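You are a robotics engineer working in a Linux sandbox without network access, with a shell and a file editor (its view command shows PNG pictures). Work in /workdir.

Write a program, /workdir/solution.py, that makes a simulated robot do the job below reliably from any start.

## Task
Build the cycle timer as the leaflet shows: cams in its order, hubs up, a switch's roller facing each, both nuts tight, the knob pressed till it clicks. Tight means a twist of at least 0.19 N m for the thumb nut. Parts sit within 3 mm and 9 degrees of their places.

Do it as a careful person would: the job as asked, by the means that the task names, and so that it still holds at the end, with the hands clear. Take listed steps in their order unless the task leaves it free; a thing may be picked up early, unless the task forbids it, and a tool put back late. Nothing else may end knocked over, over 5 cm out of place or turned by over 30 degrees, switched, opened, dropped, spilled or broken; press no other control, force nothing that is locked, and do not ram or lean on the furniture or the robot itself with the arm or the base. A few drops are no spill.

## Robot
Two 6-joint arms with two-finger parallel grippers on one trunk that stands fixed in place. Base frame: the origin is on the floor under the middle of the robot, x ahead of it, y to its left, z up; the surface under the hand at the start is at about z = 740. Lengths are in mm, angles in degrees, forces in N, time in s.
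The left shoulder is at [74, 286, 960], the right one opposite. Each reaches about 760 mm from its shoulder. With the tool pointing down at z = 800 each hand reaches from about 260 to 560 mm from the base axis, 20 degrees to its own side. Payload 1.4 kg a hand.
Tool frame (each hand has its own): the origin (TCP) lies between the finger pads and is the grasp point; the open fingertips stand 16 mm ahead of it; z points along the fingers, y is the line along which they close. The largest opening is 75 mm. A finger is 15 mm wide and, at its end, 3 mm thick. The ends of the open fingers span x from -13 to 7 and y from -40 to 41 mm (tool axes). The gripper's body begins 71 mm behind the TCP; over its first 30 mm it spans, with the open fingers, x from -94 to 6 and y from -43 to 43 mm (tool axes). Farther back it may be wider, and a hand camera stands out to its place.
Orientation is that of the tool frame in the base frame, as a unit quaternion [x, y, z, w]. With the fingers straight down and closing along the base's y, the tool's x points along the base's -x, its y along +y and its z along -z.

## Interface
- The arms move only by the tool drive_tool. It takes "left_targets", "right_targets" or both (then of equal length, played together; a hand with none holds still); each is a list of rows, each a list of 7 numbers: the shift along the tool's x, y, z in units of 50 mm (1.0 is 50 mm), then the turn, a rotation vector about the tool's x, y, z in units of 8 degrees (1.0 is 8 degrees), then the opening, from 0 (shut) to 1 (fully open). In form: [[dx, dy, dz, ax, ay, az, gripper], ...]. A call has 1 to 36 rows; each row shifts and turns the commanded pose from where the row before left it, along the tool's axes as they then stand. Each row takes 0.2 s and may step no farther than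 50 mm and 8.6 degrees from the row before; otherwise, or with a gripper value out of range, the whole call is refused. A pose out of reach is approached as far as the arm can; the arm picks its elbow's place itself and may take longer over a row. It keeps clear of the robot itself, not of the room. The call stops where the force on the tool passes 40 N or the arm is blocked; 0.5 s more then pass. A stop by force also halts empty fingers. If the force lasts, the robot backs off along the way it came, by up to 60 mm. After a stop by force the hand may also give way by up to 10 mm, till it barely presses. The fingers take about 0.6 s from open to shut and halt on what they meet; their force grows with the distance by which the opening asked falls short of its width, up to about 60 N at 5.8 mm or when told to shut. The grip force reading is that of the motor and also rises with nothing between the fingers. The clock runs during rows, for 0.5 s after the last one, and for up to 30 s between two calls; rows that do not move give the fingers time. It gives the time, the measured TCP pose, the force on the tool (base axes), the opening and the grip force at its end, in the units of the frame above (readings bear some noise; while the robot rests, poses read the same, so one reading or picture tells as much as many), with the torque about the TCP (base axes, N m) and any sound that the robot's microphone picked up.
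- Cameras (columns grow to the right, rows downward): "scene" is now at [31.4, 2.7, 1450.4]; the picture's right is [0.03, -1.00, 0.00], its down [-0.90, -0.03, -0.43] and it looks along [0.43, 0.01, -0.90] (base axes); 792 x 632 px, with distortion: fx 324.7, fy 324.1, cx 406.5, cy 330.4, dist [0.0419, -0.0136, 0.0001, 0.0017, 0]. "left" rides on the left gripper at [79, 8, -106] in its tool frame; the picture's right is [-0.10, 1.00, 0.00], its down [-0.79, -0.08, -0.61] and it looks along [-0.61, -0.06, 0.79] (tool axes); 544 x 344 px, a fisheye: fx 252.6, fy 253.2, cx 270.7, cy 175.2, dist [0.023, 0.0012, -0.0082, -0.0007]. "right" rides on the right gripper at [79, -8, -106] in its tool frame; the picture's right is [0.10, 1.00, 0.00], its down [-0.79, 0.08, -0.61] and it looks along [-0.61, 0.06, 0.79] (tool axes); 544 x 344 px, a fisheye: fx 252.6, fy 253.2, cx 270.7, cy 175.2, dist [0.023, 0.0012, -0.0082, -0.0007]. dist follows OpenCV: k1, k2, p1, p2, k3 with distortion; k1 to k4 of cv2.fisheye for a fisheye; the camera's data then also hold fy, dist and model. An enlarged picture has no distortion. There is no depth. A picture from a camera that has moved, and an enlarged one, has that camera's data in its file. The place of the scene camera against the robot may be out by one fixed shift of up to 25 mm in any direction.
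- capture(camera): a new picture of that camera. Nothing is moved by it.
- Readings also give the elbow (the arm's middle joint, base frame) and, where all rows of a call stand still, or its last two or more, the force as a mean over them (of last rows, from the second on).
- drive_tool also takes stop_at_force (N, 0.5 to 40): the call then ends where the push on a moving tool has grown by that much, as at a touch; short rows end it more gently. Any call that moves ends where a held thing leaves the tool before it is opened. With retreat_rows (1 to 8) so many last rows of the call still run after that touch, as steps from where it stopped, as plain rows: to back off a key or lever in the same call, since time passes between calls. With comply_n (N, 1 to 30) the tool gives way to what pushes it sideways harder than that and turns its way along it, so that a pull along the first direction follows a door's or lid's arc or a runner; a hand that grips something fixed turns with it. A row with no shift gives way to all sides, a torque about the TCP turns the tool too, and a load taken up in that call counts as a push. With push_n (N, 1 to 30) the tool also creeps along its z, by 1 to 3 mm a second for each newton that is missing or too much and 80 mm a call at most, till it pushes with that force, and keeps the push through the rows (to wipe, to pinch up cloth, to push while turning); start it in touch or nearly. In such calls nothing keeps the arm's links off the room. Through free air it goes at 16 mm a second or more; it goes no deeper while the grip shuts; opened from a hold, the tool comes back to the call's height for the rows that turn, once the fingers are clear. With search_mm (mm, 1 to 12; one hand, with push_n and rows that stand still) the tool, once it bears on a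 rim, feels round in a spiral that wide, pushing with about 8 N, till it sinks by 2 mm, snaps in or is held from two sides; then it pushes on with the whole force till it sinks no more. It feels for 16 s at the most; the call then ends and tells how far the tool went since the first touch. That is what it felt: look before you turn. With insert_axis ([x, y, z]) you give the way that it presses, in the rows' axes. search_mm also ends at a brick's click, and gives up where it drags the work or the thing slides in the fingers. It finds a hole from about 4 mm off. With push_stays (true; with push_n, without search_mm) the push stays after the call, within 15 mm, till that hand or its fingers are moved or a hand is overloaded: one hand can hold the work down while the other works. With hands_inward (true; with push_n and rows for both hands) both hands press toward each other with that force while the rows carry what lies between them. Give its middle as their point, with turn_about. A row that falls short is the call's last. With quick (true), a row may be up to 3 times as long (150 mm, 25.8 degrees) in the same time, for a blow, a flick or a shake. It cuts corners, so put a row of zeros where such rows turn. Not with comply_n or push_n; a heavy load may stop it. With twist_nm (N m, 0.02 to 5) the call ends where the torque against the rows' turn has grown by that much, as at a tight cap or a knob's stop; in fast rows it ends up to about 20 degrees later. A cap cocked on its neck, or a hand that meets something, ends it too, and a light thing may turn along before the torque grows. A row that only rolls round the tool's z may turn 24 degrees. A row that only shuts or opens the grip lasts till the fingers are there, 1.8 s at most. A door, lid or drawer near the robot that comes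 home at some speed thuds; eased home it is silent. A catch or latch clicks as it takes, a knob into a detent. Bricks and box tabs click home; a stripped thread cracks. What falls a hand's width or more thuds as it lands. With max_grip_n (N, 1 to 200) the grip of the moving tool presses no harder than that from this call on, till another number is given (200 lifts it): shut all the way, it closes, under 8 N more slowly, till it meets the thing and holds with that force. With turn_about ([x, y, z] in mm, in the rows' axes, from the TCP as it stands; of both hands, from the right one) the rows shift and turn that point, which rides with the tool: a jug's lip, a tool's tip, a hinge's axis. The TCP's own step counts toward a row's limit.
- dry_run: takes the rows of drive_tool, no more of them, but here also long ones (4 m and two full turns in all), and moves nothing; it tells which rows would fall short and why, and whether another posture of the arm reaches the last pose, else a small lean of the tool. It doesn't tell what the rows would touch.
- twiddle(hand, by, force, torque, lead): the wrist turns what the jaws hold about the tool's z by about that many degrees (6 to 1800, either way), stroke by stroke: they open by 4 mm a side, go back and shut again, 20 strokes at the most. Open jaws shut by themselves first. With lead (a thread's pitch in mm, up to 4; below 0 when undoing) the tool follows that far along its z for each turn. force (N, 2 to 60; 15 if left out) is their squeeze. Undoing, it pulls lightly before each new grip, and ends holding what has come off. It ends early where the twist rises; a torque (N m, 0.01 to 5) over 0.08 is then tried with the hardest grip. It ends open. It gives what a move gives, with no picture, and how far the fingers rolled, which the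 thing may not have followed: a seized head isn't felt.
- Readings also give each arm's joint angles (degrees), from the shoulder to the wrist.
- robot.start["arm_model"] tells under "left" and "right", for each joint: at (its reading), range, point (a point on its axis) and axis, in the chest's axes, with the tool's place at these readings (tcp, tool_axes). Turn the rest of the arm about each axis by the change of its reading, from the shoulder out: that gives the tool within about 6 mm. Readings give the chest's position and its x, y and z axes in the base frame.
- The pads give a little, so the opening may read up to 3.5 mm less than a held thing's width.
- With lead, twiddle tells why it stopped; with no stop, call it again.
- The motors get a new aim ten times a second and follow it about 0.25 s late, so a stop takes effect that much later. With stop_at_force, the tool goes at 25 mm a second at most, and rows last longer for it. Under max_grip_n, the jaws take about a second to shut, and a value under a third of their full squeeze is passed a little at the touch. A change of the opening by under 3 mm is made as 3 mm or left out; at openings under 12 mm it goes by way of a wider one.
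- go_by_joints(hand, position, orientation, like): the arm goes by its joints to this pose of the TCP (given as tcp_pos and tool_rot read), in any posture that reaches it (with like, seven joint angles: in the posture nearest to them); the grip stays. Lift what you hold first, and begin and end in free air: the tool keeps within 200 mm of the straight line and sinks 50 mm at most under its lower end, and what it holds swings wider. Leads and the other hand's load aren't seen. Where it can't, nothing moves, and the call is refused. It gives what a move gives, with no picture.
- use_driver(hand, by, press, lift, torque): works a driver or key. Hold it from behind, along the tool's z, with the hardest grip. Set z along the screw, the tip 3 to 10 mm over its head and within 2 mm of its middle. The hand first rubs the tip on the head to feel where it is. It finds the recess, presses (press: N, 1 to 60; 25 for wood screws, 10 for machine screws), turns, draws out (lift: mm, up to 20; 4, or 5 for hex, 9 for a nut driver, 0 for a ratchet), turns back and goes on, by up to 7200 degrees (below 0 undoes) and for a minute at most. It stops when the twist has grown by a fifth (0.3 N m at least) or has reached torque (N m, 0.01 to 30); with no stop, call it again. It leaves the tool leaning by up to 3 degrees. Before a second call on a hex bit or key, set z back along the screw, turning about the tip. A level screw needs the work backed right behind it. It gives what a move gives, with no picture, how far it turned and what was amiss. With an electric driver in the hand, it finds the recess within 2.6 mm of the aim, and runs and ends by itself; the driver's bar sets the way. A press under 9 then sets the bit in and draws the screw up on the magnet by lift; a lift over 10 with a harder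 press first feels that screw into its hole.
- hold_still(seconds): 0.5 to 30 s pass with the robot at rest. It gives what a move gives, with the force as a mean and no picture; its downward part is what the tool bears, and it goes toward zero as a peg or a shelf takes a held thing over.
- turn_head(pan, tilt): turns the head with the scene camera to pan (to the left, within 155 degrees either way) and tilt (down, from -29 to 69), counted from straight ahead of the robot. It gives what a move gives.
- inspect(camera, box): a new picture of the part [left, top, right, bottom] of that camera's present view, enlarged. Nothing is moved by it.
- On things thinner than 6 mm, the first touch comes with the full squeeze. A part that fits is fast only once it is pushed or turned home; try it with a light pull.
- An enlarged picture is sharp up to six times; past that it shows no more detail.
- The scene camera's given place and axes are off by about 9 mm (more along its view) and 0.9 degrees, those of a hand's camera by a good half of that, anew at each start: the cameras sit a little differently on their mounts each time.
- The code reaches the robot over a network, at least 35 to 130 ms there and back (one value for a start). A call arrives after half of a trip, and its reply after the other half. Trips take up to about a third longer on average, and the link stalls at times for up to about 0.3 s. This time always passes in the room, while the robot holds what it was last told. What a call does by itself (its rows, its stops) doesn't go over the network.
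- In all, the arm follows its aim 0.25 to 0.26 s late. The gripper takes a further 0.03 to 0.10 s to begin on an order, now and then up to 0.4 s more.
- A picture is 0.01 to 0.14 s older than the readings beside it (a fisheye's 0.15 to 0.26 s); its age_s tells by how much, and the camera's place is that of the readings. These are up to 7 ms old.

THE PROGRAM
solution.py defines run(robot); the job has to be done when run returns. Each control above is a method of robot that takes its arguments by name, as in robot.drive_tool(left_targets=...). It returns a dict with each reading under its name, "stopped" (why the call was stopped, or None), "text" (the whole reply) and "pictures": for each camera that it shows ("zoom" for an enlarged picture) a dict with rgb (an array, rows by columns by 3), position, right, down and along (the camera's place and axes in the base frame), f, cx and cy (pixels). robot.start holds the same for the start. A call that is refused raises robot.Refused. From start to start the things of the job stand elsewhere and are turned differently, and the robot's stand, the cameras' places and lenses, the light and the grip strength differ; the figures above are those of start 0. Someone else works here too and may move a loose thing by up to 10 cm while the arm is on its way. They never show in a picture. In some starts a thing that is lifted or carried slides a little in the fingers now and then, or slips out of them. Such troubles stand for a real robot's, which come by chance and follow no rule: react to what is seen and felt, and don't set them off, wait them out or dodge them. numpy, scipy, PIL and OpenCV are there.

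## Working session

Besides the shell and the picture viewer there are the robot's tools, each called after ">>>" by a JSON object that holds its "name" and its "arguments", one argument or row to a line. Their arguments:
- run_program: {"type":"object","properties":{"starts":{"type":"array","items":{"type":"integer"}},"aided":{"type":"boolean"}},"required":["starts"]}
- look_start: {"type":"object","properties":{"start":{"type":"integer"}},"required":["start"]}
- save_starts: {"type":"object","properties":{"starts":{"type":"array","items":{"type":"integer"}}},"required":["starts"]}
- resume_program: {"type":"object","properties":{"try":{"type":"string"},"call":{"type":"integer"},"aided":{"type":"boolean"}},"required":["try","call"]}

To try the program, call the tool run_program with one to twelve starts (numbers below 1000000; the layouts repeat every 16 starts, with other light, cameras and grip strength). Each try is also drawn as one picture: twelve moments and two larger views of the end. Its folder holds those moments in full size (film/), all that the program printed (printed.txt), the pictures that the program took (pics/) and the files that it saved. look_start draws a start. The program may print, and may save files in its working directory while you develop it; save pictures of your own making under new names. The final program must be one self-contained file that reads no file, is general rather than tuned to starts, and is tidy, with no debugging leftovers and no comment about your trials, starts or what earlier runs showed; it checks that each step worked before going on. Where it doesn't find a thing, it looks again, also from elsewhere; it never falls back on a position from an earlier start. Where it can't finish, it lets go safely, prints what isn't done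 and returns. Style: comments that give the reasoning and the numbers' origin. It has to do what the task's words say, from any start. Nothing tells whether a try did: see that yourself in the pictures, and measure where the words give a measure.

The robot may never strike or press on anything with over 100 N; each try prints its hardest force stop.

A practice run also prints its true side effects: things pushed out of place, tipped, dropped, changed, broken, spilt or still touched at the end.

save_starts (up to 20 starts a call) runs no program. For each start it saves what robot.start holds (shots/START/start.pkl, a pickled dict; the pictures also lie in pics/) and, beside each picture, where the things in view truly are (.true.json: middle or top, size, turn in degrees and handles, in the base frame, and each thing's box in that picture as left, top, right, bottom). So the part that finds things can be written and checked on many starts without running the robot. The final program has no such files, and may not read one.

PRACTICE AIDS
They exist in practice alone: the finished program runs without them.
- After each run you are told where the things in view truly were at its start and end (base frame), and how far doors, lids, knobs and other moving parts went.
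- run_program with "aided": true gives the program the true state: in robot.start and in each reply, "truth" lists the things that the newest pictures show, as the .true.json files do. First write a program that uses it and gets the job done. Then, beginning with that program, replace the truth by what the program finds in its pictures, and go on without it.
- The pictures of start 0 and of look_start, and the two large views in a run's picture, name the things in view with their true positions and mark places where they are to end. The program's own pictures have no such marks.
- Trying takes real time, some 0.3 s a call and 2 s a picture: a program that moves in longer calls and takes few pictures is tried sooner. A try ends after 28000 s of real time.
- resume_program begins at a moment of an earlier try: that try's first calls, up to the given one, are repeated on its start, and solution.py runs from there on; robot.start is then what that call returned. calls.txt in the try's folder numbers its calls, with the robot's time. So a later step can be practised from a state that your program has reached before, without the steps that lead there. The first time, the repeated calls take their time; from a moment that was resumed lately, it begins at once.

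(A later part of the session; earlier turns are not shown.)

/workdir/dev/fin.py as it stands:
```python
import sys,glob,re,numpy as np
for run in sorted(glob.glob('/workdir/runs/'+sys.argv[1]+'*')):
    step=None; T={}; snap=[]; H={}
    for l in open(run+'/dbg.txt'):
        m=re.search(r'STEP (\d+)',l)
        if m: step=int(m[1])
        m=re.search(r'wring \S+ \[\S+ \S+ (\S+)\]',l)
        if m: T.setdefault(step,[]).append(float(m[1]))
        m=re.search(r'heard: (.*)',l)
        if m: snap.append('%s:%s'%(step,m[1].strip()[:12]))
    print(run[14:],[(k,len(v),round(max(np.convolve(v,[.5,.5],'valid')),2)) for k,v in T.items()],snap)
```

>>> {"name": "run_program", "arguments": {
  "starts": [129,145,131,133,134,135,136,137,139,140,141,143]
}}

```text
start 129: the program ran to its end; ended at 1428 s after 870 calls; force stops 0; side effects: none; picture: runs/033_start129/film.png
truly, at the start (base frame, mm): timer frame middle [456.0, 196.0, 799.0], turned -179.0 degrees; ratchet wheel middle [299.0, 306.0, 744.0], turned -43.0 degrees; switch spacer middle [302.0, 186.0, 744.0], turned -39.0 degrees; blue cam middle [530.0, 443.0, 745.0], turned -15.0 degrees; micro switch middle [465.0, -183.0, 745.0], turned -3.0 degrees; green cam middle [507.0, 31.0, 745.0], turned -60.0 degrees; micro switch middle [315.0, -242.0, 745.0], turned -28.0 degrees; yellow cam middle [429.0, 405.0, 745.0], turned -96.0 degrees; micro switch middle [322.0, -143.0, 745.0], turned 10.0 degrees; red cam middle [384.0, 308.0, 745.0], turned 65.0 degrees; micro switch middle [381.0, -77.0, 745.0], turned 134.0 degrees; white cam middle [539.0, 322.0, 745.0], turned 51.0 degrees; micro switch middle [401.0, 25.0, 745.0], turned -44.0 degrees; top plate middle [588.0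, -55.0, 753.0], turned -82.0 degrees; cycle dial middle [363.0, 473.0, 744.0], turned -91.0 degrees; thumb nut middle [606.0, 77.0, 748.0], turned -70.0 degrees
truly, at the end (base frame, mm): timer frame middle [456.0, 196.0, 799.0], turned -179.0 degrees; ratchet wheel middle [476.0, 197.0, 774.0], turned -179.0 degrees; switch spacer middle [429.0, 196.0, 774.0], turned 2.0 degrees; blue cam middle [476.0, 197.0, 783.0], turned -179.0 degrees; micro switch middle [432.0, 195.0, 816.0], turned -179.0 degrees; green cam middle [476.0, 197.0, 794.0], turned -179.0 degrees; micro switch middle [432.0, 196.0, 827.0], turned -179.0 degrees; yellow cam middle [476.0, 196.0, 805.0], turned -179.0 degrees; micro switch middle [432.0, 195.0, 794.0], turned -179.0 degrees; red cam middle [476.0, 196.0, 816.0], turned -178.0 degrees; micro switch middle [432.0, 196.0, 783.0], turned -178.0 degrees; white cam middle [476.0, 198.0, 827.0], turned -179.0 degrees; micro switch middle [432.0, 196.0, 805.0], turned -178.0 degrees; top plate middle [456.0, 197.0, 835.0], turned -179.0 degrees; cycle dial middle [476.0, 197.0, 841.0], turned -179.0 degrees; thumb nut middle [524.0, 198.0, 845.0], turned -9.0 degrees
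The cycle timer is built.
steps left 0 sim 1428 real 4873 cpu 140

start 145: the program ran to its end; ended at 1427 s after 818 calls; force stops 0; side effects: none; picture: runs/033_start145/film.png
truly, at the start (base frame, mm): timer frame middle [456.0, 196.0, 799.0], turned -179.0 degrees; ratchet wheel middle [299.0, 306.0, 744.0], turned -43.0 degrees; switch spacer middle [302.0, 186.0, 744.0], turned -39.0 degrees; blue cam middle [530.0, 443.0, 745.0], turned -15.0 degrees; micro switch middle [465.0, -183.0, 745.0], turned -3.0 degrees; green cam middle [507.0, 31.0, 745.0], turned -60.0 degrees; micro switch middle [315.0, -242.0, 745.0], turned -28.0 degrees; yellow cam middle [429.0, 405.0, 745.0], turned -96.0 degrees; micro switch middle [322.0, -143.0, 745.0], turned 10.0 degrees; red cam middle [384.0, 308.0, 745.0], turned 65.0 degrees; micro switch middle [381.0, -77.0, 745.0], turned 134.0 degrees; white cam middle [539.0, 322.0, 745.0], turned 51.0 degrees; micro switch middle [401.0, 25.0, 745.0], turned -44.0 degrees; top plate middle [588.0, -55.0, 753.0], turned -82.0 degrees; cycle dial middle [363.0, 473.0, 744.0], turned -91.0 degrees; thumb nut middle [606.0, 77.0, 748.0], turned -70.0 degrees
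truly, at the end (base frame, mm): timer frame middle [456.0, 196.0, 799.0], turned -179.0 degrees; ratchet wheel middle [476.0, 197.0, 774.0], turned -179.0 degrees; switch spacer middle [429.0, 196.0, 774.0], turned -179.0 degrees; blue cam middle [476.0, 197.0, 783.0], turned -179.0 degrees; micro switch middle [432.0, 196.0, 816.0], turned -180.0 degrees; green cam middle [476.0, 197.0, 794.0], turned -179.0 degrees; micro switch middle [432.0, 196.0, 827.0], turned -179.0 degrees; yellow cam middle [476.0, 197.0, 805.0], turned -179.0 degrees; micro switch middle [432.0, 196.0, 794.0], turned -179.0 degrees; red cam middle [476.0, 197.0, 816.0], turned -179.0 degrees; micro switch middle [432.0, 196.0, 783.0], turned -179.0 degrees; white cam middle [476.0, 199.0, 827.0], turned -179.0 degrees; micro switch middle [432.0, 196.0, 805.0], turned -179.0 degrees; top plate middle [456.0, 196.0, 835.0], turned -179.0 degrees; cycle dial middle [476.0, 197.0, 841.0], turned -179.0 degrees; thumb nut middle [524.0, 198.0, 845.0], turned -154.0 degrees
The cycle timer is built.
steps left 0 sim 1427 real 4714 cpu 135

start 131: the program ran to its end; ended at 1401 s after 873 calls; force stops 0; side effects: none; picture: runs/033_start131/film.png
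truly, at the start (base frame, mm): timer frame middle [429.0, 178.0, 799.0], turned -68.0 degrees; ratchet wheel middle [277.0, 286.0, 744.0], turned -37.0 degrees; switch spacer middle [278.0, 184.0, 744.0], turned -61.0 degrees; blue cam middle [551.0, 257.0, 745.0], turned -129.0 degrees; micro switch middle [563.0, -141.0, 745.0], turned 6.0 degrees; green cam middle [549.0, 399.0, 745.0], turned 6.0 degrees; micro switch middle [503.0, -60.0, 745.0], turned -82.0 degrees; yellow cam middle [317.0, 370.0, 745.0], turned -89.0 degrees; micro switch middle [537.0, 177.0, 745.0], turned 54.0 degrees; red cam middle [404.0, 323.0, 745.0], turned 35.0 degrees; micro switch middle [312.0, -141.0, 745.0], turned 178.0 degrees; white cam middle [523.0, 478.0, 745.0], turned 77.0 degrees; micro switch middle [432.0, -118.0, 745.0], turned -43.0 degrees; top plate middle [587.0, 32.0, 753.0], turned -108.0 degrees; cycle dial middle [345.0, 559.0, 744.0], turned -99.0 degrees; thumb nut middle [330.0, -46.0, 748.0], turned -175.0 degrees
truly, at the end (base frame, mm): timer frame middle [428.0, 178.0, 799.0], turned -68.0 degrees; ratchet wheel middle [421.0, 197.0, 774.0], turned -68.0 degrees; switch spacer middle [439.0, 154.0, 774.0], turned -68.0 degrees; blue cam middle [421.0, 197.0, 783.0], turned -68.0 degrees; micro switch middle [437.0, 156.0, 816.0], turned -68.0 degrees; green cam middle [421.0, 197.0, 794.0], turned -68.0 degrees; micro switch middle [438.0, 156.0, 805.0], turned -67.0 degrees; yellow cam middle [421.0, 197.0, 805.0], turned -68.0 degrees; micro switch middle [438.0, 156.0, 827.0], turned -68.0 degrees; red cam middle [421.0, 197.0, 816.0], turned -68.0 degrees; micro switch middle [438.0, 156.0, 783.0], turned -67.0 degrees; white cam middle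 [419.0, 196.0, 827.0], turned -68.0 degrees; micro switch middle [438.0, 156.0, 794.0], turned -68.0 degrees; top plate middle [428.0, 179.0, 835.0], turned -68.0 degrees; cycle dial middle [421.0, 197.0, 841.0], turned -68.0 degrees; thumb nut middle [454.0, 115.0, 845.0], turned -168.0 degrees
At the thumb nut: the thumb nut is not seen in the fingers
The cycle timer is built.
steps left 0 sim 1400 real 4833 cpu 142

start 133: the program ran to its end; ended at 1472 s after 844 calls; force stops 0; side effects: none; picture: runs/033_start133/film.png
truly, at the start (base frame, mm): timer frame middle [467.0, 150.0, 799.0], turned -93.0 degrees; ratchet wheel middle [317.0, 209.0, 744.0], turned -92.0 degrees; switch spacer middle [395.0, -40.0, 744.0], turned -167.0 degrees; blue cam middle [332.0, 297.0, 745.0], turned -86.0 degrees; micro switch middle [366.0, 47.0, 745.0], turned 149.0 degrees; green cam middle [597.0, 302.0, 745.0], turned -93.0 degrees; micro switch middle [501.0, -235.0, 745.0], turned 121.0 degrees; yellow cam middle [434.0, 444.0, 745.0], turned -51.0 degrees; micro switch middle [389.0, -191.0, 745.0], turned -173.0 degrees; red cam middle [613.0, 112.0, 745.0], turned -62.0 degrees; micro switch middle [260.0, -127.0, 745.0], turned -72.0 degrees; white cam middle [652.0, 385.0, 745.0], turned -83.0 degrees; micro switch middle [310.0, -55.0, 745.0], turned -70.0 degrees; top plate middle [523.0, -59.0, 753.0], turned -107.0 degrees; cycle dial middle [449.0, 529.0, 744.0], turned -85.0 degrees; thumb nut middle [608.0, 203.0, 748.0], turned 152.0 degrees
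truly, at the end (base frame, mm): timer frame middle [466.0, 150.0, 799.0], turned -92.0 degrees; ratchet wheel middle [466.0, 170.0, 774.0], turned -92.0 degrees; switch spacer middle [464.0, 124.0, 774.0], turned 88.0 degrees; blue cam middle [466.0, 170.0, 783.0], turned -92.0 degrees; micro switch middle [465.0, 126.0, 794.0], turned -92.0 degrees; green cam middle [466.0, 170.0, 794.0], turned -92.0 degrees; micro switch middle [465.0, 126.0, 827.0], turned -92.0 degrees; yellow cam middle [466.0, 170.0, 805.0], turned -92.0 degrees; micro switch middle [465.0, 126.0, 816.0], turned -92.0 degrees; red cam middle [466.0, 170.0, 816.0], turned -92.0 degrees; micro switch middle [465.0, 126.0, 805.0], turned -92.0 degrees; white cam middle [465.0, 170.0, 827.0], turned -92.0 degrees; micro switch middle [465.0, 126.0, 783.0], turned -92.0 degrees; top plate middle [466.0, 151.0, 835.0], turned -92.0 degrees; cycle dial middle [466.0, 170.0, 841.0], turned -92.0 degrees; thumb nut middle [468.0, 218.0, 845.0], turned 104.0 degrees
The cycle timer is built.
steps left 0 sim 1472 real 5123 cpu 144

start 134: the program ran to its end; ended at 1268 s after 777 calls; force stops 0; side effects: none; picture: runs/033_start134/film.png
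truly, at the start (base frame, mm): timer frame middle [377.0, 137.0, 799.0], turned -85.0 degrees; ratchet wheel middle [430.0, 297.0, 744.0], turned 82.0 degrees; switch spacer middle [575.0, -140.0, 744.0], turned -37.0 degrees; blue cam middle [387.0, 424.0, 745.0], turned -51.0 degrees; micro switch middle [403.0, -12.0, 745.0], turned -61.0 degrees; green cam middle [280.0, 158.0, 745.0], turned 47.0 degrees; micro switch middle [312.0, -131.0, 745.0], turned 58.0 degrees; yellow cam middle [281.0, 249.0, 745.0], turned -86.0 degrees; micro switch middle [322.0, -42.0, 745.0], turned -160.0 degrees; red cam middle [536.0, 157.0, 745.0], turned 137.0 degrees; micro switch middle [236.0, -105.0, 745.0], turned -74.0 degrees; white cam middle [472.0, 386.0, 745.0], turned -68.0 degrees; micro switch middle [365.0, -266.0, 745.0], turned 45.0 degrees; top plate middle [479.0, -39.0, 753.0], turned -81.0 degrees; cycle dial middle [357.0, 516.0, 744.0], turned -128.0 degrees; thumb nut middle [472.0, 135.0, 748.0], turned -97.0 degrees
truly, at the end (base frame, mm): timer frame middle [377.0, 137.0, 799.0], turned -85.0 degrees; ratchet wheel middle [375.0, 157.0, 774.0], turned -85.0 degrees; switch spacer middle [379.0, 110.0, 774.0], turned 95.0 degrees; blue cam middle [375.0, 157.0, 783.0], turned -85.0 degrees; micro switch middle [379.0, 112.0, 816.0], turned -85.0 degrees; green cam middle [375.0, 157.0, 794.0], turned -85.0 degrees; micro switch middle [379.0, 113.0, 805.0], turned -85.0 degrees; yellow cam middle [375.0, 157.0, 805.0], turned -85.0 degrees; micro switch middle [379.0, 113.0, 783.0], turned -85.0 degrees; red cam middle [375.0, 157.0, 816.0], turned -85.0 degrees; micro switch middle [379.0, 113.0, 794.0], turned -85.0 degrees; white cam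 middle [374.0, 157.0, 827.0], turned -85.0 degrees; micro switch middle [379.0, 113.0, 827.0], turned -85.0 degrees; top plate middle [377.0, 138.0, 835.0], turned -85.0 degrees; cycle dial middle [375.0, 157.0, 841.0], turned -85.0 degrees; thumb nut middle [383.0, 69.0, 845.0], turned -20.0 degrees
The cycle timer is built.
steps left 0 sim 1268 real 4696 cpu 141

start 135: the program ran to its end; ended at 1450 s after 838 calls; force stops 0; side effects: none; picture: runs/033_start135/film.png
truly, at the start (base frame, mm): timer frame middle [416.0, 198.0, 799.0], turned -83.0 degrees; ratchet wheel middle [297.0, 318.0, 744.0], turned -87.0 degrees; switch spacer middle [544.0, -171.0, 744.0], turned 9.0 degrees; blue cam middle [413.0, 450.0, 745.0], turned -83.0 degrees; micro switch middle [628.0, -102.0, 745.0], turned 149.0 degrees; green cam middle [520.0, 170.0, 745.0], turned 67.0 degrees; micro switch middle [225.0, -164.0, 745.0], turned 96.0 degrees; yellow cam middle [567.0, 386.0, 745.0], turned -98.0 degrees; micro switch middle [363.0, -215.0, 745.0], turned -91.0 degrees; red cam middle [516.0, 267.0, 745.0], turned -58.0 degrees; micro switch middle [265.0, 89.0, 745.0], turned -67.0 degrees; white cam middle [437.0, 38.0, 745.0], turned -55.0 degrees; micro switch middle [428.0, -67.0, 745.0], turned 101.0 degrees; top plate middle [498.0, -74.0, 753.0], turned -89.0 degrees; cycle dial middle [498.0, 413.0, 744.0], turned -102.0 degrees; thumb nut middle [356.0, 66.0, 748.0], turned -32.0 degrees
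truly, at the end (base frame, mm): timer frame middle [416.0, 198.0, 799.0], turned -83.0 degrees; ratchet wheel middle [414.0, 218.0, 774.0], turned -83.0 degrees; switch spacer middle [420.0, 171.0, 774.0], turned -83.0 degrees; blue cam middle [414.0, 217.0, 783.0], turned -83.0 degrees; micro switch middle [420.0, 174.0, 827.0], turned -84.0 degrees; green cam middle [414.0, 218.0, 794.0], turned -83.0 degrees; micro switch middle [419.0, 174.0, 816.0], turned -83.0 degrees; yellow cam middle [414.0, 218.0, 805.0], turned -83.0 degrees; micro switch middle [420.0, 174.0, 794.0], turned -84.0 degrees; red cam middle [414.0, 218.0, 816.0], turned -83.0 degrees; micro switch middle [419.0, 174.0, 783.0], turned -84.0 degrees; white cam middle [412.0, 218.0, 827.0], turned -83.0 degrees; micro switch middle [419.0, 174.0, 805.0], turned -83.0 degrees; top plate middle [417.0, 197.0, 835.0], turned -83.0 degrees; cycle dial middle [414.0, 217.0, 841.0], turned -83.0 degrees; thumb nut middle [424.0, 130.0, 845.0], turned 49.0 degrees
The cycle timer is built.
steps left 0 sim 1450 real 4763 cpu 147

start 136: the program ran to its end; ended at 1387 s after 832 calls; force stops 0; side effects: none; picture: runs/033_start136/film.png
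truly, at the start (base frame, mm): timer frame middle [406.0, 169.0, 799.0], turned -96.0 degrees; ratchet wheel middle [268.0, 216.0, 744.0], turned 25.0 degrees; switch spacer middle [208.0, -168.0, 744.0], turned 75.0 degrees; blue cam middle [548.0, 407.0, 745.0], turned -173.0 degrees; micro switch middle [395.0, 35.0, 745.0], turned -139.0 degrees; green cam middle [529.0, 328.0, 745.0], turned 63.0 degrees; micro switch middle [337.0, -113.0, 745.0], turned 121.0 degrees; yellow cam middle [325.0, 461.0, 745.0], turned -90.0 degrees; micro switch middle [330.0, -195.0, 745.0], turned 13.0 degrees; red cam middle [288.0, 38.0, 745.0], turned 57.0 degrees; micro switch middle [213.0, 47.0, 745.0], turned -135.0 degrees; white cam middle [523.0, 76.0, 745.0], turned -96.0 degrees; micro switch middle [399.0, -228.0, 745.0], turned -142.0 degrees; top plate middle [491.0, -59.0, 753.0], turned -96.0 degrees; cycle dial middle [452.0, 369.0, 744.0], turned -132.0 degrees; thumb nut middle [544.0, 132.0, 748.0], turned 101.0 degrees
truly, at the end (base frame, mm): timer frame middle [406.0, 170.0, 799.0], turned -96.0 degrees; ratchet wheel middle [409.0, 189.0, 774.0], turned -96.0 degrees; switch spacer middle [403.0, 142.0, 774.0], turned -96.0 degrees; blue cam middle [408.0, 190.0, 783.0], turned -97.0 degrees; micro switch middle [403.0, 146.0, 783.0], turned -96.0 degrees; green cam middle [408.0, 189.0, 794.0], turned -97.0 degrees; micro switch middle [403.0, 145.0, 794.0], turned -96.0 degrees; yellow cam middle [408.0, 189.0, 805.0], turned -97.0 degrees; micro switch middle [403.0, 146.0, 805.0], turned -97.0 degrees; red cam middle [408.0, 190.0, 816.0], turned -96.0 degrees; micro switch middle [403.0, 145.0, 816.0], turned -97.0 degrees; white cam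 middle [407.0, 189.0, 827.0], turned -97.0 degrees; micro switch middle [403.0, 145.0, 827.0], turned -97.0 degrees; top plate middle [406.0, 170.0, 835.0], turned -96.0 degrees; cycle dial middle [408.0, 190.0, 841.0], turned -96.0 degrees; thumb nut middle [414.0, 237.0, 845.0], turned -14.0 degrees
The cycle timer is built.
steps left 0 sim 1387 real 4753 cpu 144

start 137: the program ran to its end; ended at 1491 s after 877 calls; force stops 0; side effects: none; picture: runs/033_start137/film.png
truly, at the start (base frame, mm): timer frame middle [421.0, 165.0, 799.0], turned -93.0 degrees; ratchet wheel middle [539.0, 106.0, 744.0], turned 13.0 degrees; switch spacer middle [301.0, -192.0, 744.0], turned 171.0 degrees; blue cam middle [459.0, 410.0, 745.0], turned -77.0 degrees; micro switch middle [522.0, 196.0, 745.0], turned -14.0 degrees; green cam middle [549.0, 301.0, 745.0], turned -102.0 degrees; micro switch middle [288.0, 220.0, 745.0], turned -92.0 degrees; yellow cam middle [360.0, 438.0, 745.0], turned -78.0 degrees; micro switch middle [308.0, 88.0, 745.0], turned 39.0 degrees; red cam middle [396.0, 305.0, 745.0], turned 153.0 degrees; micro switch middle [380.0, -205.0, 745.0], turned -9.0 degrees; white cam middle [468.0, 340.0, 745.0], turned 83.0 degrees; micro switch middle [567.0, -205.0, 745.0], turned -164.0 degrees; top plate middle [478.0, -85.0, 753.0], turned -132.0 degrees; cycle dial middle [334.0, 542.0, 744.0], turned -136.0 degrees; thumb nut middle [231.0, 74.0, 748.0], turned -114.0 degrees
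truly, at the end (base frame, mm): timer frame middle [420.0, 165.0, 799.0], turned -93.0 degrees; ratchet wheel middle [421.0, 185.0, 774.0], turned -93.0 degrees; switch spacer middle [419.0, 138.0, 774.0], turned 87.0 degrees; blue cam middle [421.0, 185.0, 783.0], turned -93.0 degrees; micro switch middle [419.0, 141.0, 805.0], turned -93.0 degrees; green cam middle [422.0, 185.0, 794.0], turned -93.0 degrees; micro switch middle [419.0, 141.0, 783.0], turned -93.0 degrees; yellow cam middle [421.0, 185.0, 805.0], turned -93.0 degrees; micro switch middle [419.0, 141.0, 794.0], turned -93.0 degrees; red cam middle [421.0, 185.0, 816.0], turned -93.0 degrees; micro switch middle [419.0, 141.0, 816.0], turned -93.0 degrees; white cam middle [420.0, 185.0, 827.0], turned -93.0 degrees; micro switch middle [419.0, 141.0, 827.0], turned -93.0 degrees; top plate middle [420.0, 166.0, 835.0], turned -93.0 degrees; cycle dial middle [422.0, 185.0, 841.0], turned -93.0 degrees; thumb nut middle [417.0, 97.0, 845.0], turned -176.0 degrees
The cycle timer is built.
steps left 0 sim 1491 real 5259 cpu 154

start 139: the program ran to its end; ended at 1447 s after 864 calls; force stops 0; side effects: none; picture: runs/033_start139/film.png
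truly, at the start (base frame, mm): timer frame middle [376.0, 258.0, 799.0], turned -48.0 degrees; ratchet wheel middle [195.0, 192.0, 744.0], turned -50.0 degrees; switch spacer middle [544.0, 79.0, 744.0], turned -134.0 degrees; blue cam middle [306.0, 403.0, 745.0], turned -173.0 degrees; micro switch middle [405.0, 401.0, 745.0], turned 177.0 degrees; green cam middle [222.0, 385.0, 745.0], turned -102.0 degrees; micro switch middle [374.0, 68.0, 745.0], turned -78.0 degrees; yellow cam middle [280.0, 204.0, 745.0], turned -1.0 degrees; micro switch middle [239.0, 122.0, 745.0], turned 57.0 degrees; red cam middle [495.0, 342.0, 745.0], turned 158.0 degrees; micro switch middle [571.0, -99.0, 745.0], turned 33.0 degrees; white cam middle [210.0, 581.0, 745.0], turned -115.0 degrees; micro switch middle [637.0, 8.0, 745.0], turned 94.0 degrees; top plate middle [613.0, 196.0, 753.0], turned -52.0 degrees; cycle dial middle [169.0, 451.0, 744.0], turned -63.0 degrees; thumb nut middle [336.0, 148.0, 748.0], turned -87.0 degrees
truly, at the end (base frame, mm): timer frame middle [375.0, 258.0, 799.0], turned -48.0 degrees; ratchet wheel middle [362.0, 273.0, 774.0], turned -48.0 degrees; switch spacer middle [393.0, 238.0, 774.0], turned -48.0 degrees; blue cam middle [362.0, 273.0, 783.0], turned -48.0 degrees; micro switch middle [392.0, 240.0, 805.0], turned -48.0 degrees; green cam middle [362.0, 272.0, 794.0], turned -48.0 degrees; micro switch middle [392.0, 240.0, 783.0], turned -47.0 degrees; yellow cam middle [362.0, 273.0, 805.0], turned -48.0 degrees; micro switch middle [392.0, 240.0, 794.0], turned -48.0 degrees; red cam middle [362.0, 273.0, 816.0], turned -48.0 degrees; micro switch middle [392.0, 240.0, 816.0], turned -48.0 degrees; white cam middle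 [361.0, 271.0, 827.0], turned -48.0 degrees; micro switch middle [392.0, 240.0, 827.0], turned -48.0 degrees; top plate middle [375.0, 258.0, 835.0], turned -48.0 degrees; cycle dial middle [362.0, 273.0, 841.0], turned -48.0 degrees; thumb nut middle [330.0, 308.0, 845.0], turned -117.0 degrees
The cycle timer is built.
steps left 0 sim 1447 real 5034 cpu 147

start 140: the program ran to its end; ended at 1515 s after 900 calls; force stops 0; side effects: none; picture: runs/033_start140/film.png
truly, at the start (base frame, mm): timer frame middle [497.0, 98.0, 799.0], turned -85.0 degrees; ratchet wheel middle [352.0, 121.0, 744.0], turned -46.0 degrees; switch spacer middle [580.0, -14.0, 744.0], turned -117.0 degrees; blue cam middle [612.0, 355.0, 745.0], turned 12.0 degrees; micro switch middle [455.0, -291.0, 745.0], turned 151.0 degrees; green cam middle [603.0, 229.0, 745.0], turned -162.0 degrees; micro switch middle [402.0, -178.0, 745.0], turned -35.0 degrees; yellow cam middle [323.0, 271.0, 745.0], turned -95.0 degrees; micro switch middle [365.0, -278.0, 745.0], turned -24.0 degrees; red cam middle [605.0, 107.0, 745.0], turned 89.0 degrees; micro switch middle [359.0, -36.0, 745.0], turned -11.0 degrees; white cam middle [517.0, 356.0, 745.0], turned -117.0 degrees; micro switch middle [432.0, -34.0, 745.0], turned 108.0 degrees; top plate middle [524.0, -163.0, 753.0], turned -87.0 degrees; cycle dial middle [361.0, 452.0, 744.0], turned -111.0 degrees; thumb nut middle [323.0, 22.0, 748.0], turned -76.0 degrees
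truly, at the end (base frame, mm): timer frame middle [497.0, 97.0, 799.0], turned -85.0 degrees; ratchet wheel middle [496.0, 117.0, 774.0], turned -85.0 degrees; switch spacer middle [500.0, 70.0, 774.0], turned 95.0 degrees; blue cam middle [495.0, 117.0, 783.0], turned -85.0 degrees; micro switch middle [499.0, 73.0, 805.0], turned -85.0 degrees; green cam middle [495.0, 117.0, 794.0], turned -85.0 degrees; micro switch middle [499.0, 73.0, 816.0], turned -85.0 degrees; yellow cam middle [496.0, 117.0, 805.0], turned -85.0 degrees; micro switch middle [500.0, 73.0, 827.0], turned -85.0 degrees; red cam middle [495.0, 117.0, 816.0], turned -85.0 degrees; micro switch middle [499.0, 73.0, 783.0], turned -85.0 degrees; white cam middle [494.0, 117.0, 827.0], turned -85.0 degrees; micro switch middle [500.0, 73.0, 794.0], turned -85.0 degrees; top plate middle [498.0, 98.0, 835.0], turned -85.0 degrees; cycle dial middle [496.0, 117.0, 841.0], turned -85.0 degrees; thumb nut middle [503.0, 29.0, 845.0], turned -11.0 degrees
The cycle timer is built.
steps left 0 sim 1515 real 4887 cpu 143

start 141: the program ran to its end; ended at 1617 s after 982 calls; force stops 0; side effects: none; picture: runs/033_start141/film.png
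truly, at the start (base frame, mm): timer frame middle [415.0, 206.0, 799.0], turned -177.0 degrees; ratchet wheel middle [223.0, 223.0, 744.0], turned -35.0 degrees; switch spacer middle [206.0, -117.0, 744.0], turned -147.0 degrees; blue cam middle [367.0, 397.0, 745.0], turned -34.0 degrees; micro switch middle [370.0, -155.0, 745.0], turned -148.0 degrees; green cam middle [450.0, 62.0, 745.0], turned -27.0 degrees; micro switch middle [248.0, 4.0, 745.0], turned -1.0 degrees; yellow cam middle [251.0, 309.0, 745.0], turned -75.0 degrees; micro switch middle [344.0, 93.0, 745.0], turned -82.0 degrees; red cam middle [398.0, 302.0, 745.0], turned 165.0 degrees; micro switch middle [329.0, -40.0, 745.0], turned -161.0 degrees; white cam middle [273.0, 125.0, 745.0], turned -125.0 degrees; micro switch middle [338.0, -227.0, 745.0], turned -106.0 degrees; top plate middle [463.0, -63.0, 753.0], turned -95.0 degrees; cycle dial middle [424.0, 492.0, 744.0], turned -104.0 degrees; thumb nut middle [188.0, 43.0, 748.0], turned -4.0 degrees
truly, at the end (base frame, mm): timer frame middle [415.0, 206.0, 799.0], turned -178.0 degrees; ratchet wheel middle [435.0, 207.0, 774.0], turned -178.0 degrees; switch spacer middle [388.0, 205.0, 774.0], turned 2.0 degrees; blue cam middle [435.0, 207.0, 783.0], turned -178.0 degrees; micro switch middle [391.0, 204.0, 816.0], turned -177.0 degrees; green cam middle [435.0, 207.0, 794.0], turned -177.0 degrees; micro switch middle [391.0, 205.0, 827.0], turned -178.0 degrees; yellow cam middle [435.0, 207.0, 805.0], turned -177.0 degrees; micro switch middle [391.0, 205.0, 794.0], turned -178.0 degrees; red cam middle [435.0, 207.0, 816.0], turned -177.0 degrees; micro switch middle [391.0, 205.0, 783.0], turned -177.0 degrees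; white cam middle [435.0, 209.0, 827.0], turned -178.0 degrees; micro switch middle [391.0, 204.0, 805.0], turned -178.0 degrees; top plate middle [415.0, 205.0, 835.0], turned -178.0 degrees; cycle dial middle [435.0, 206.0, 841.0], turned -178.0 degrees; thumb nut middle [483.0, 209.0, 845.0], turned 43.0 degrees
The cycle timer is built.
steps left 0 sim 1617 real 5186 cpu 168

start 143: the program ran to its end; ended at 1345 s after 842 calls; force stops 0; side effects: none; picture: runs/033_start143/film.png
truly, at the start (base frame, mm): timer frame middle [454.0, 166.0, 799.0], turned -99.0 degrees; ratchet wheel middle [278.0, 254.0, 744.0], turned -42.0 degrees; switch spacer middle [344.0, 43.0, 744.0], turned -43.0 degrees; blue cam middle [583.0, 267.0, 745.0], turned 75.0 degrees; micro switch middle [351.0, -160.0, 745.0], turned 57.0 degrees; green cam middle [544.0, 69.0, 745.0], turned -91.0 degrees; micro switch middle [273.0, -19.0, 745.0], turned -94.0 degrees; yellow cam middle [491.0, 334.0, 745.0], turned -100.0 degrees; micro switch middle [353.0, -89.0, 745.0], turned -79.0 degrees; red cam middle [313.0, 129.0, 745.0], turned 171.0 degrees; micro switch middle [237.0, 51.0, 745.0], turned -85.0 degrees; white cam middle [573.0, 434.0, 745.0], turned -103.0 degrees; micro switch middle [562.0, -189.0, 745.0], turned 123.0 degrees; top plate middle [494.0, -70.0, 753.0], turned -96.0 degrees; cycle dial middle [503.0, 440.0, 744.0], turned -103.0 degrees; thumb nut middle [439.0, 358.0, 748.0], turned -127.0 degrees
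truly, at the end (base frame, mm): timer frame middle [454.0, 166.0, 799.0], turned -99.0 degrees; ratchet wheel middle [457.0, 186.0, 774.0], turned -99.0 degrees; switch spacer middle [450.0, 139.0, 774.0], turned -99.0 degrees; blue cam middle [457.0, 185.0, 783.0], turned -99.0 degrees; micro switch middle [450.0, 142.0, 816.0], turned -99.0 degrees; green cam middle [457.0, 185.0, 794.0], turned -99.0 degrees; micro switch middle [451.0, 142.0, 794.0], turned -99.0 degrees; yellow cam middle [457.0, 185.0, 805.0], turned -99.0 degrees; micro switch middle [450.0, 142.0, 805.0], turned -99.0 degrees; red cam middle [457.0, 185.0, 816.0], turned -99.0 degrees; micro switch middle [451.0, 142.0, 783.0], turned -99.0 degrees; white cam middle [455.0, 186.0, 827.0], turned -99.0 degrees; micro switch middle [451.0, 142.0, 827.0], turned -99.0 degrees; top plate middle [454.0, 166.0, 835.0], turned -99.0 degrees; cycle dial middle [457.0, 186.0, 841.0], turned -99.0 degrees; thumb nut middle [444.0, 99.0, 845.0], turned -154.0 degrees
The cycle timer is built.
steps left 0 sim 1345 real 4954 cpu 143
```

```bash
cd /workdir && cp -r src src_033 2>/dev/null; ls; cat build.py; python3 dev/fin.py 033 2>&1 | tail -30
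```

```text
build.py
dev
pics
runs
shots
solution.py
src
src_024
src_029
src_030
src_031
src_032
src_033
start0
"""build.py [final] [stop=N] [resume=path] [extra=file] [looks=0]"""
import sys, glob, re
opt = dict(a.split('=') if '=' in a else (a, 1) for a in sys.argv[1:])
text = ''.join(open(f).read() for f in sorted(glob.glob('/workdir/src/p*.py')))
if 'final' in opt:
    text = ''.join(l.replace('# FINAL ', '') for l in text.splitlines(True) if not l.rstrip().endswith('# DEV'))
    assert 'dbg' not in text
else:
    text += '\n\n' + open('/workdir/dev/dbg.py').read()
    if 'stop' in opt: text += 'DBG.stop = %s\n' % opt['stop']
    if 'looks' in opt: text += 'DBG.looks = %s\n' % opt['looks']
    if 'resume' in opt:
        import pickle
        text += 'DBG.resume = %r\n' % ('/workdir/runs/' + opt['resume']); print('resume at call', pickle.load(open('/workdir/runs/' + opt['resume'], 'rb'))['n'])
    if 'extra' in opt: text += open('/workdir/dev/' + opt['extra']).read()
compile(text, 'solution.py', 'exec'); open('/workdir/solution.py', 'w').write(text); print(text.count('\n'), 'lines')
033_start129 [(13, 8, np.float64(0.4)), (14, 8, np.float64(0.42))] ['16:snap']
033_start131 [(13, 7, np.float64(0.4)), (14, 23, np.float64(0.36))] ['16:snap']
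033_start133 [(13, 15, np.float64(0.42)), (14, 10, np.float64(0.44))] ['16:snap']
033_start134 [(13, 5, np.float64(0.4)), (14, 14, np.float64(0.43))] ['16:snap']
033_start135 [(13, 9, np.float64(0.42)), (14, 4, np.float64(0.44))] ['16:snap']
033_start136 [(13, 11, np.float64(0.4)), (14, 13, np.float64(0.47))] ['16:snap']
033_start137 [(13, 29, np.float64(0.45)), (14, 23, np.float64(0.41))] ['16:snap']
033_start139 [(13, 16, np.float64(0.41)), (14, 21, np.float64(0.35))] ['16:snap']
033_start140 [(13, 6, np.float64(0.44)), (14, 6, np.float64(0.42))] ['16:snap']
033_start141 [(13, 7, np.float64(0.4)), (14, 11, np.float64(0.42))] ['16:snap']
033_start143 [(13, 9, np.float64(0.4)), (14, 23, np.float64(0.42))] ['16:snap']
033_start145 [(13, 12, np.float64(0.4)), (14, 5, np.float64(0.4))] ['16:snap']
```

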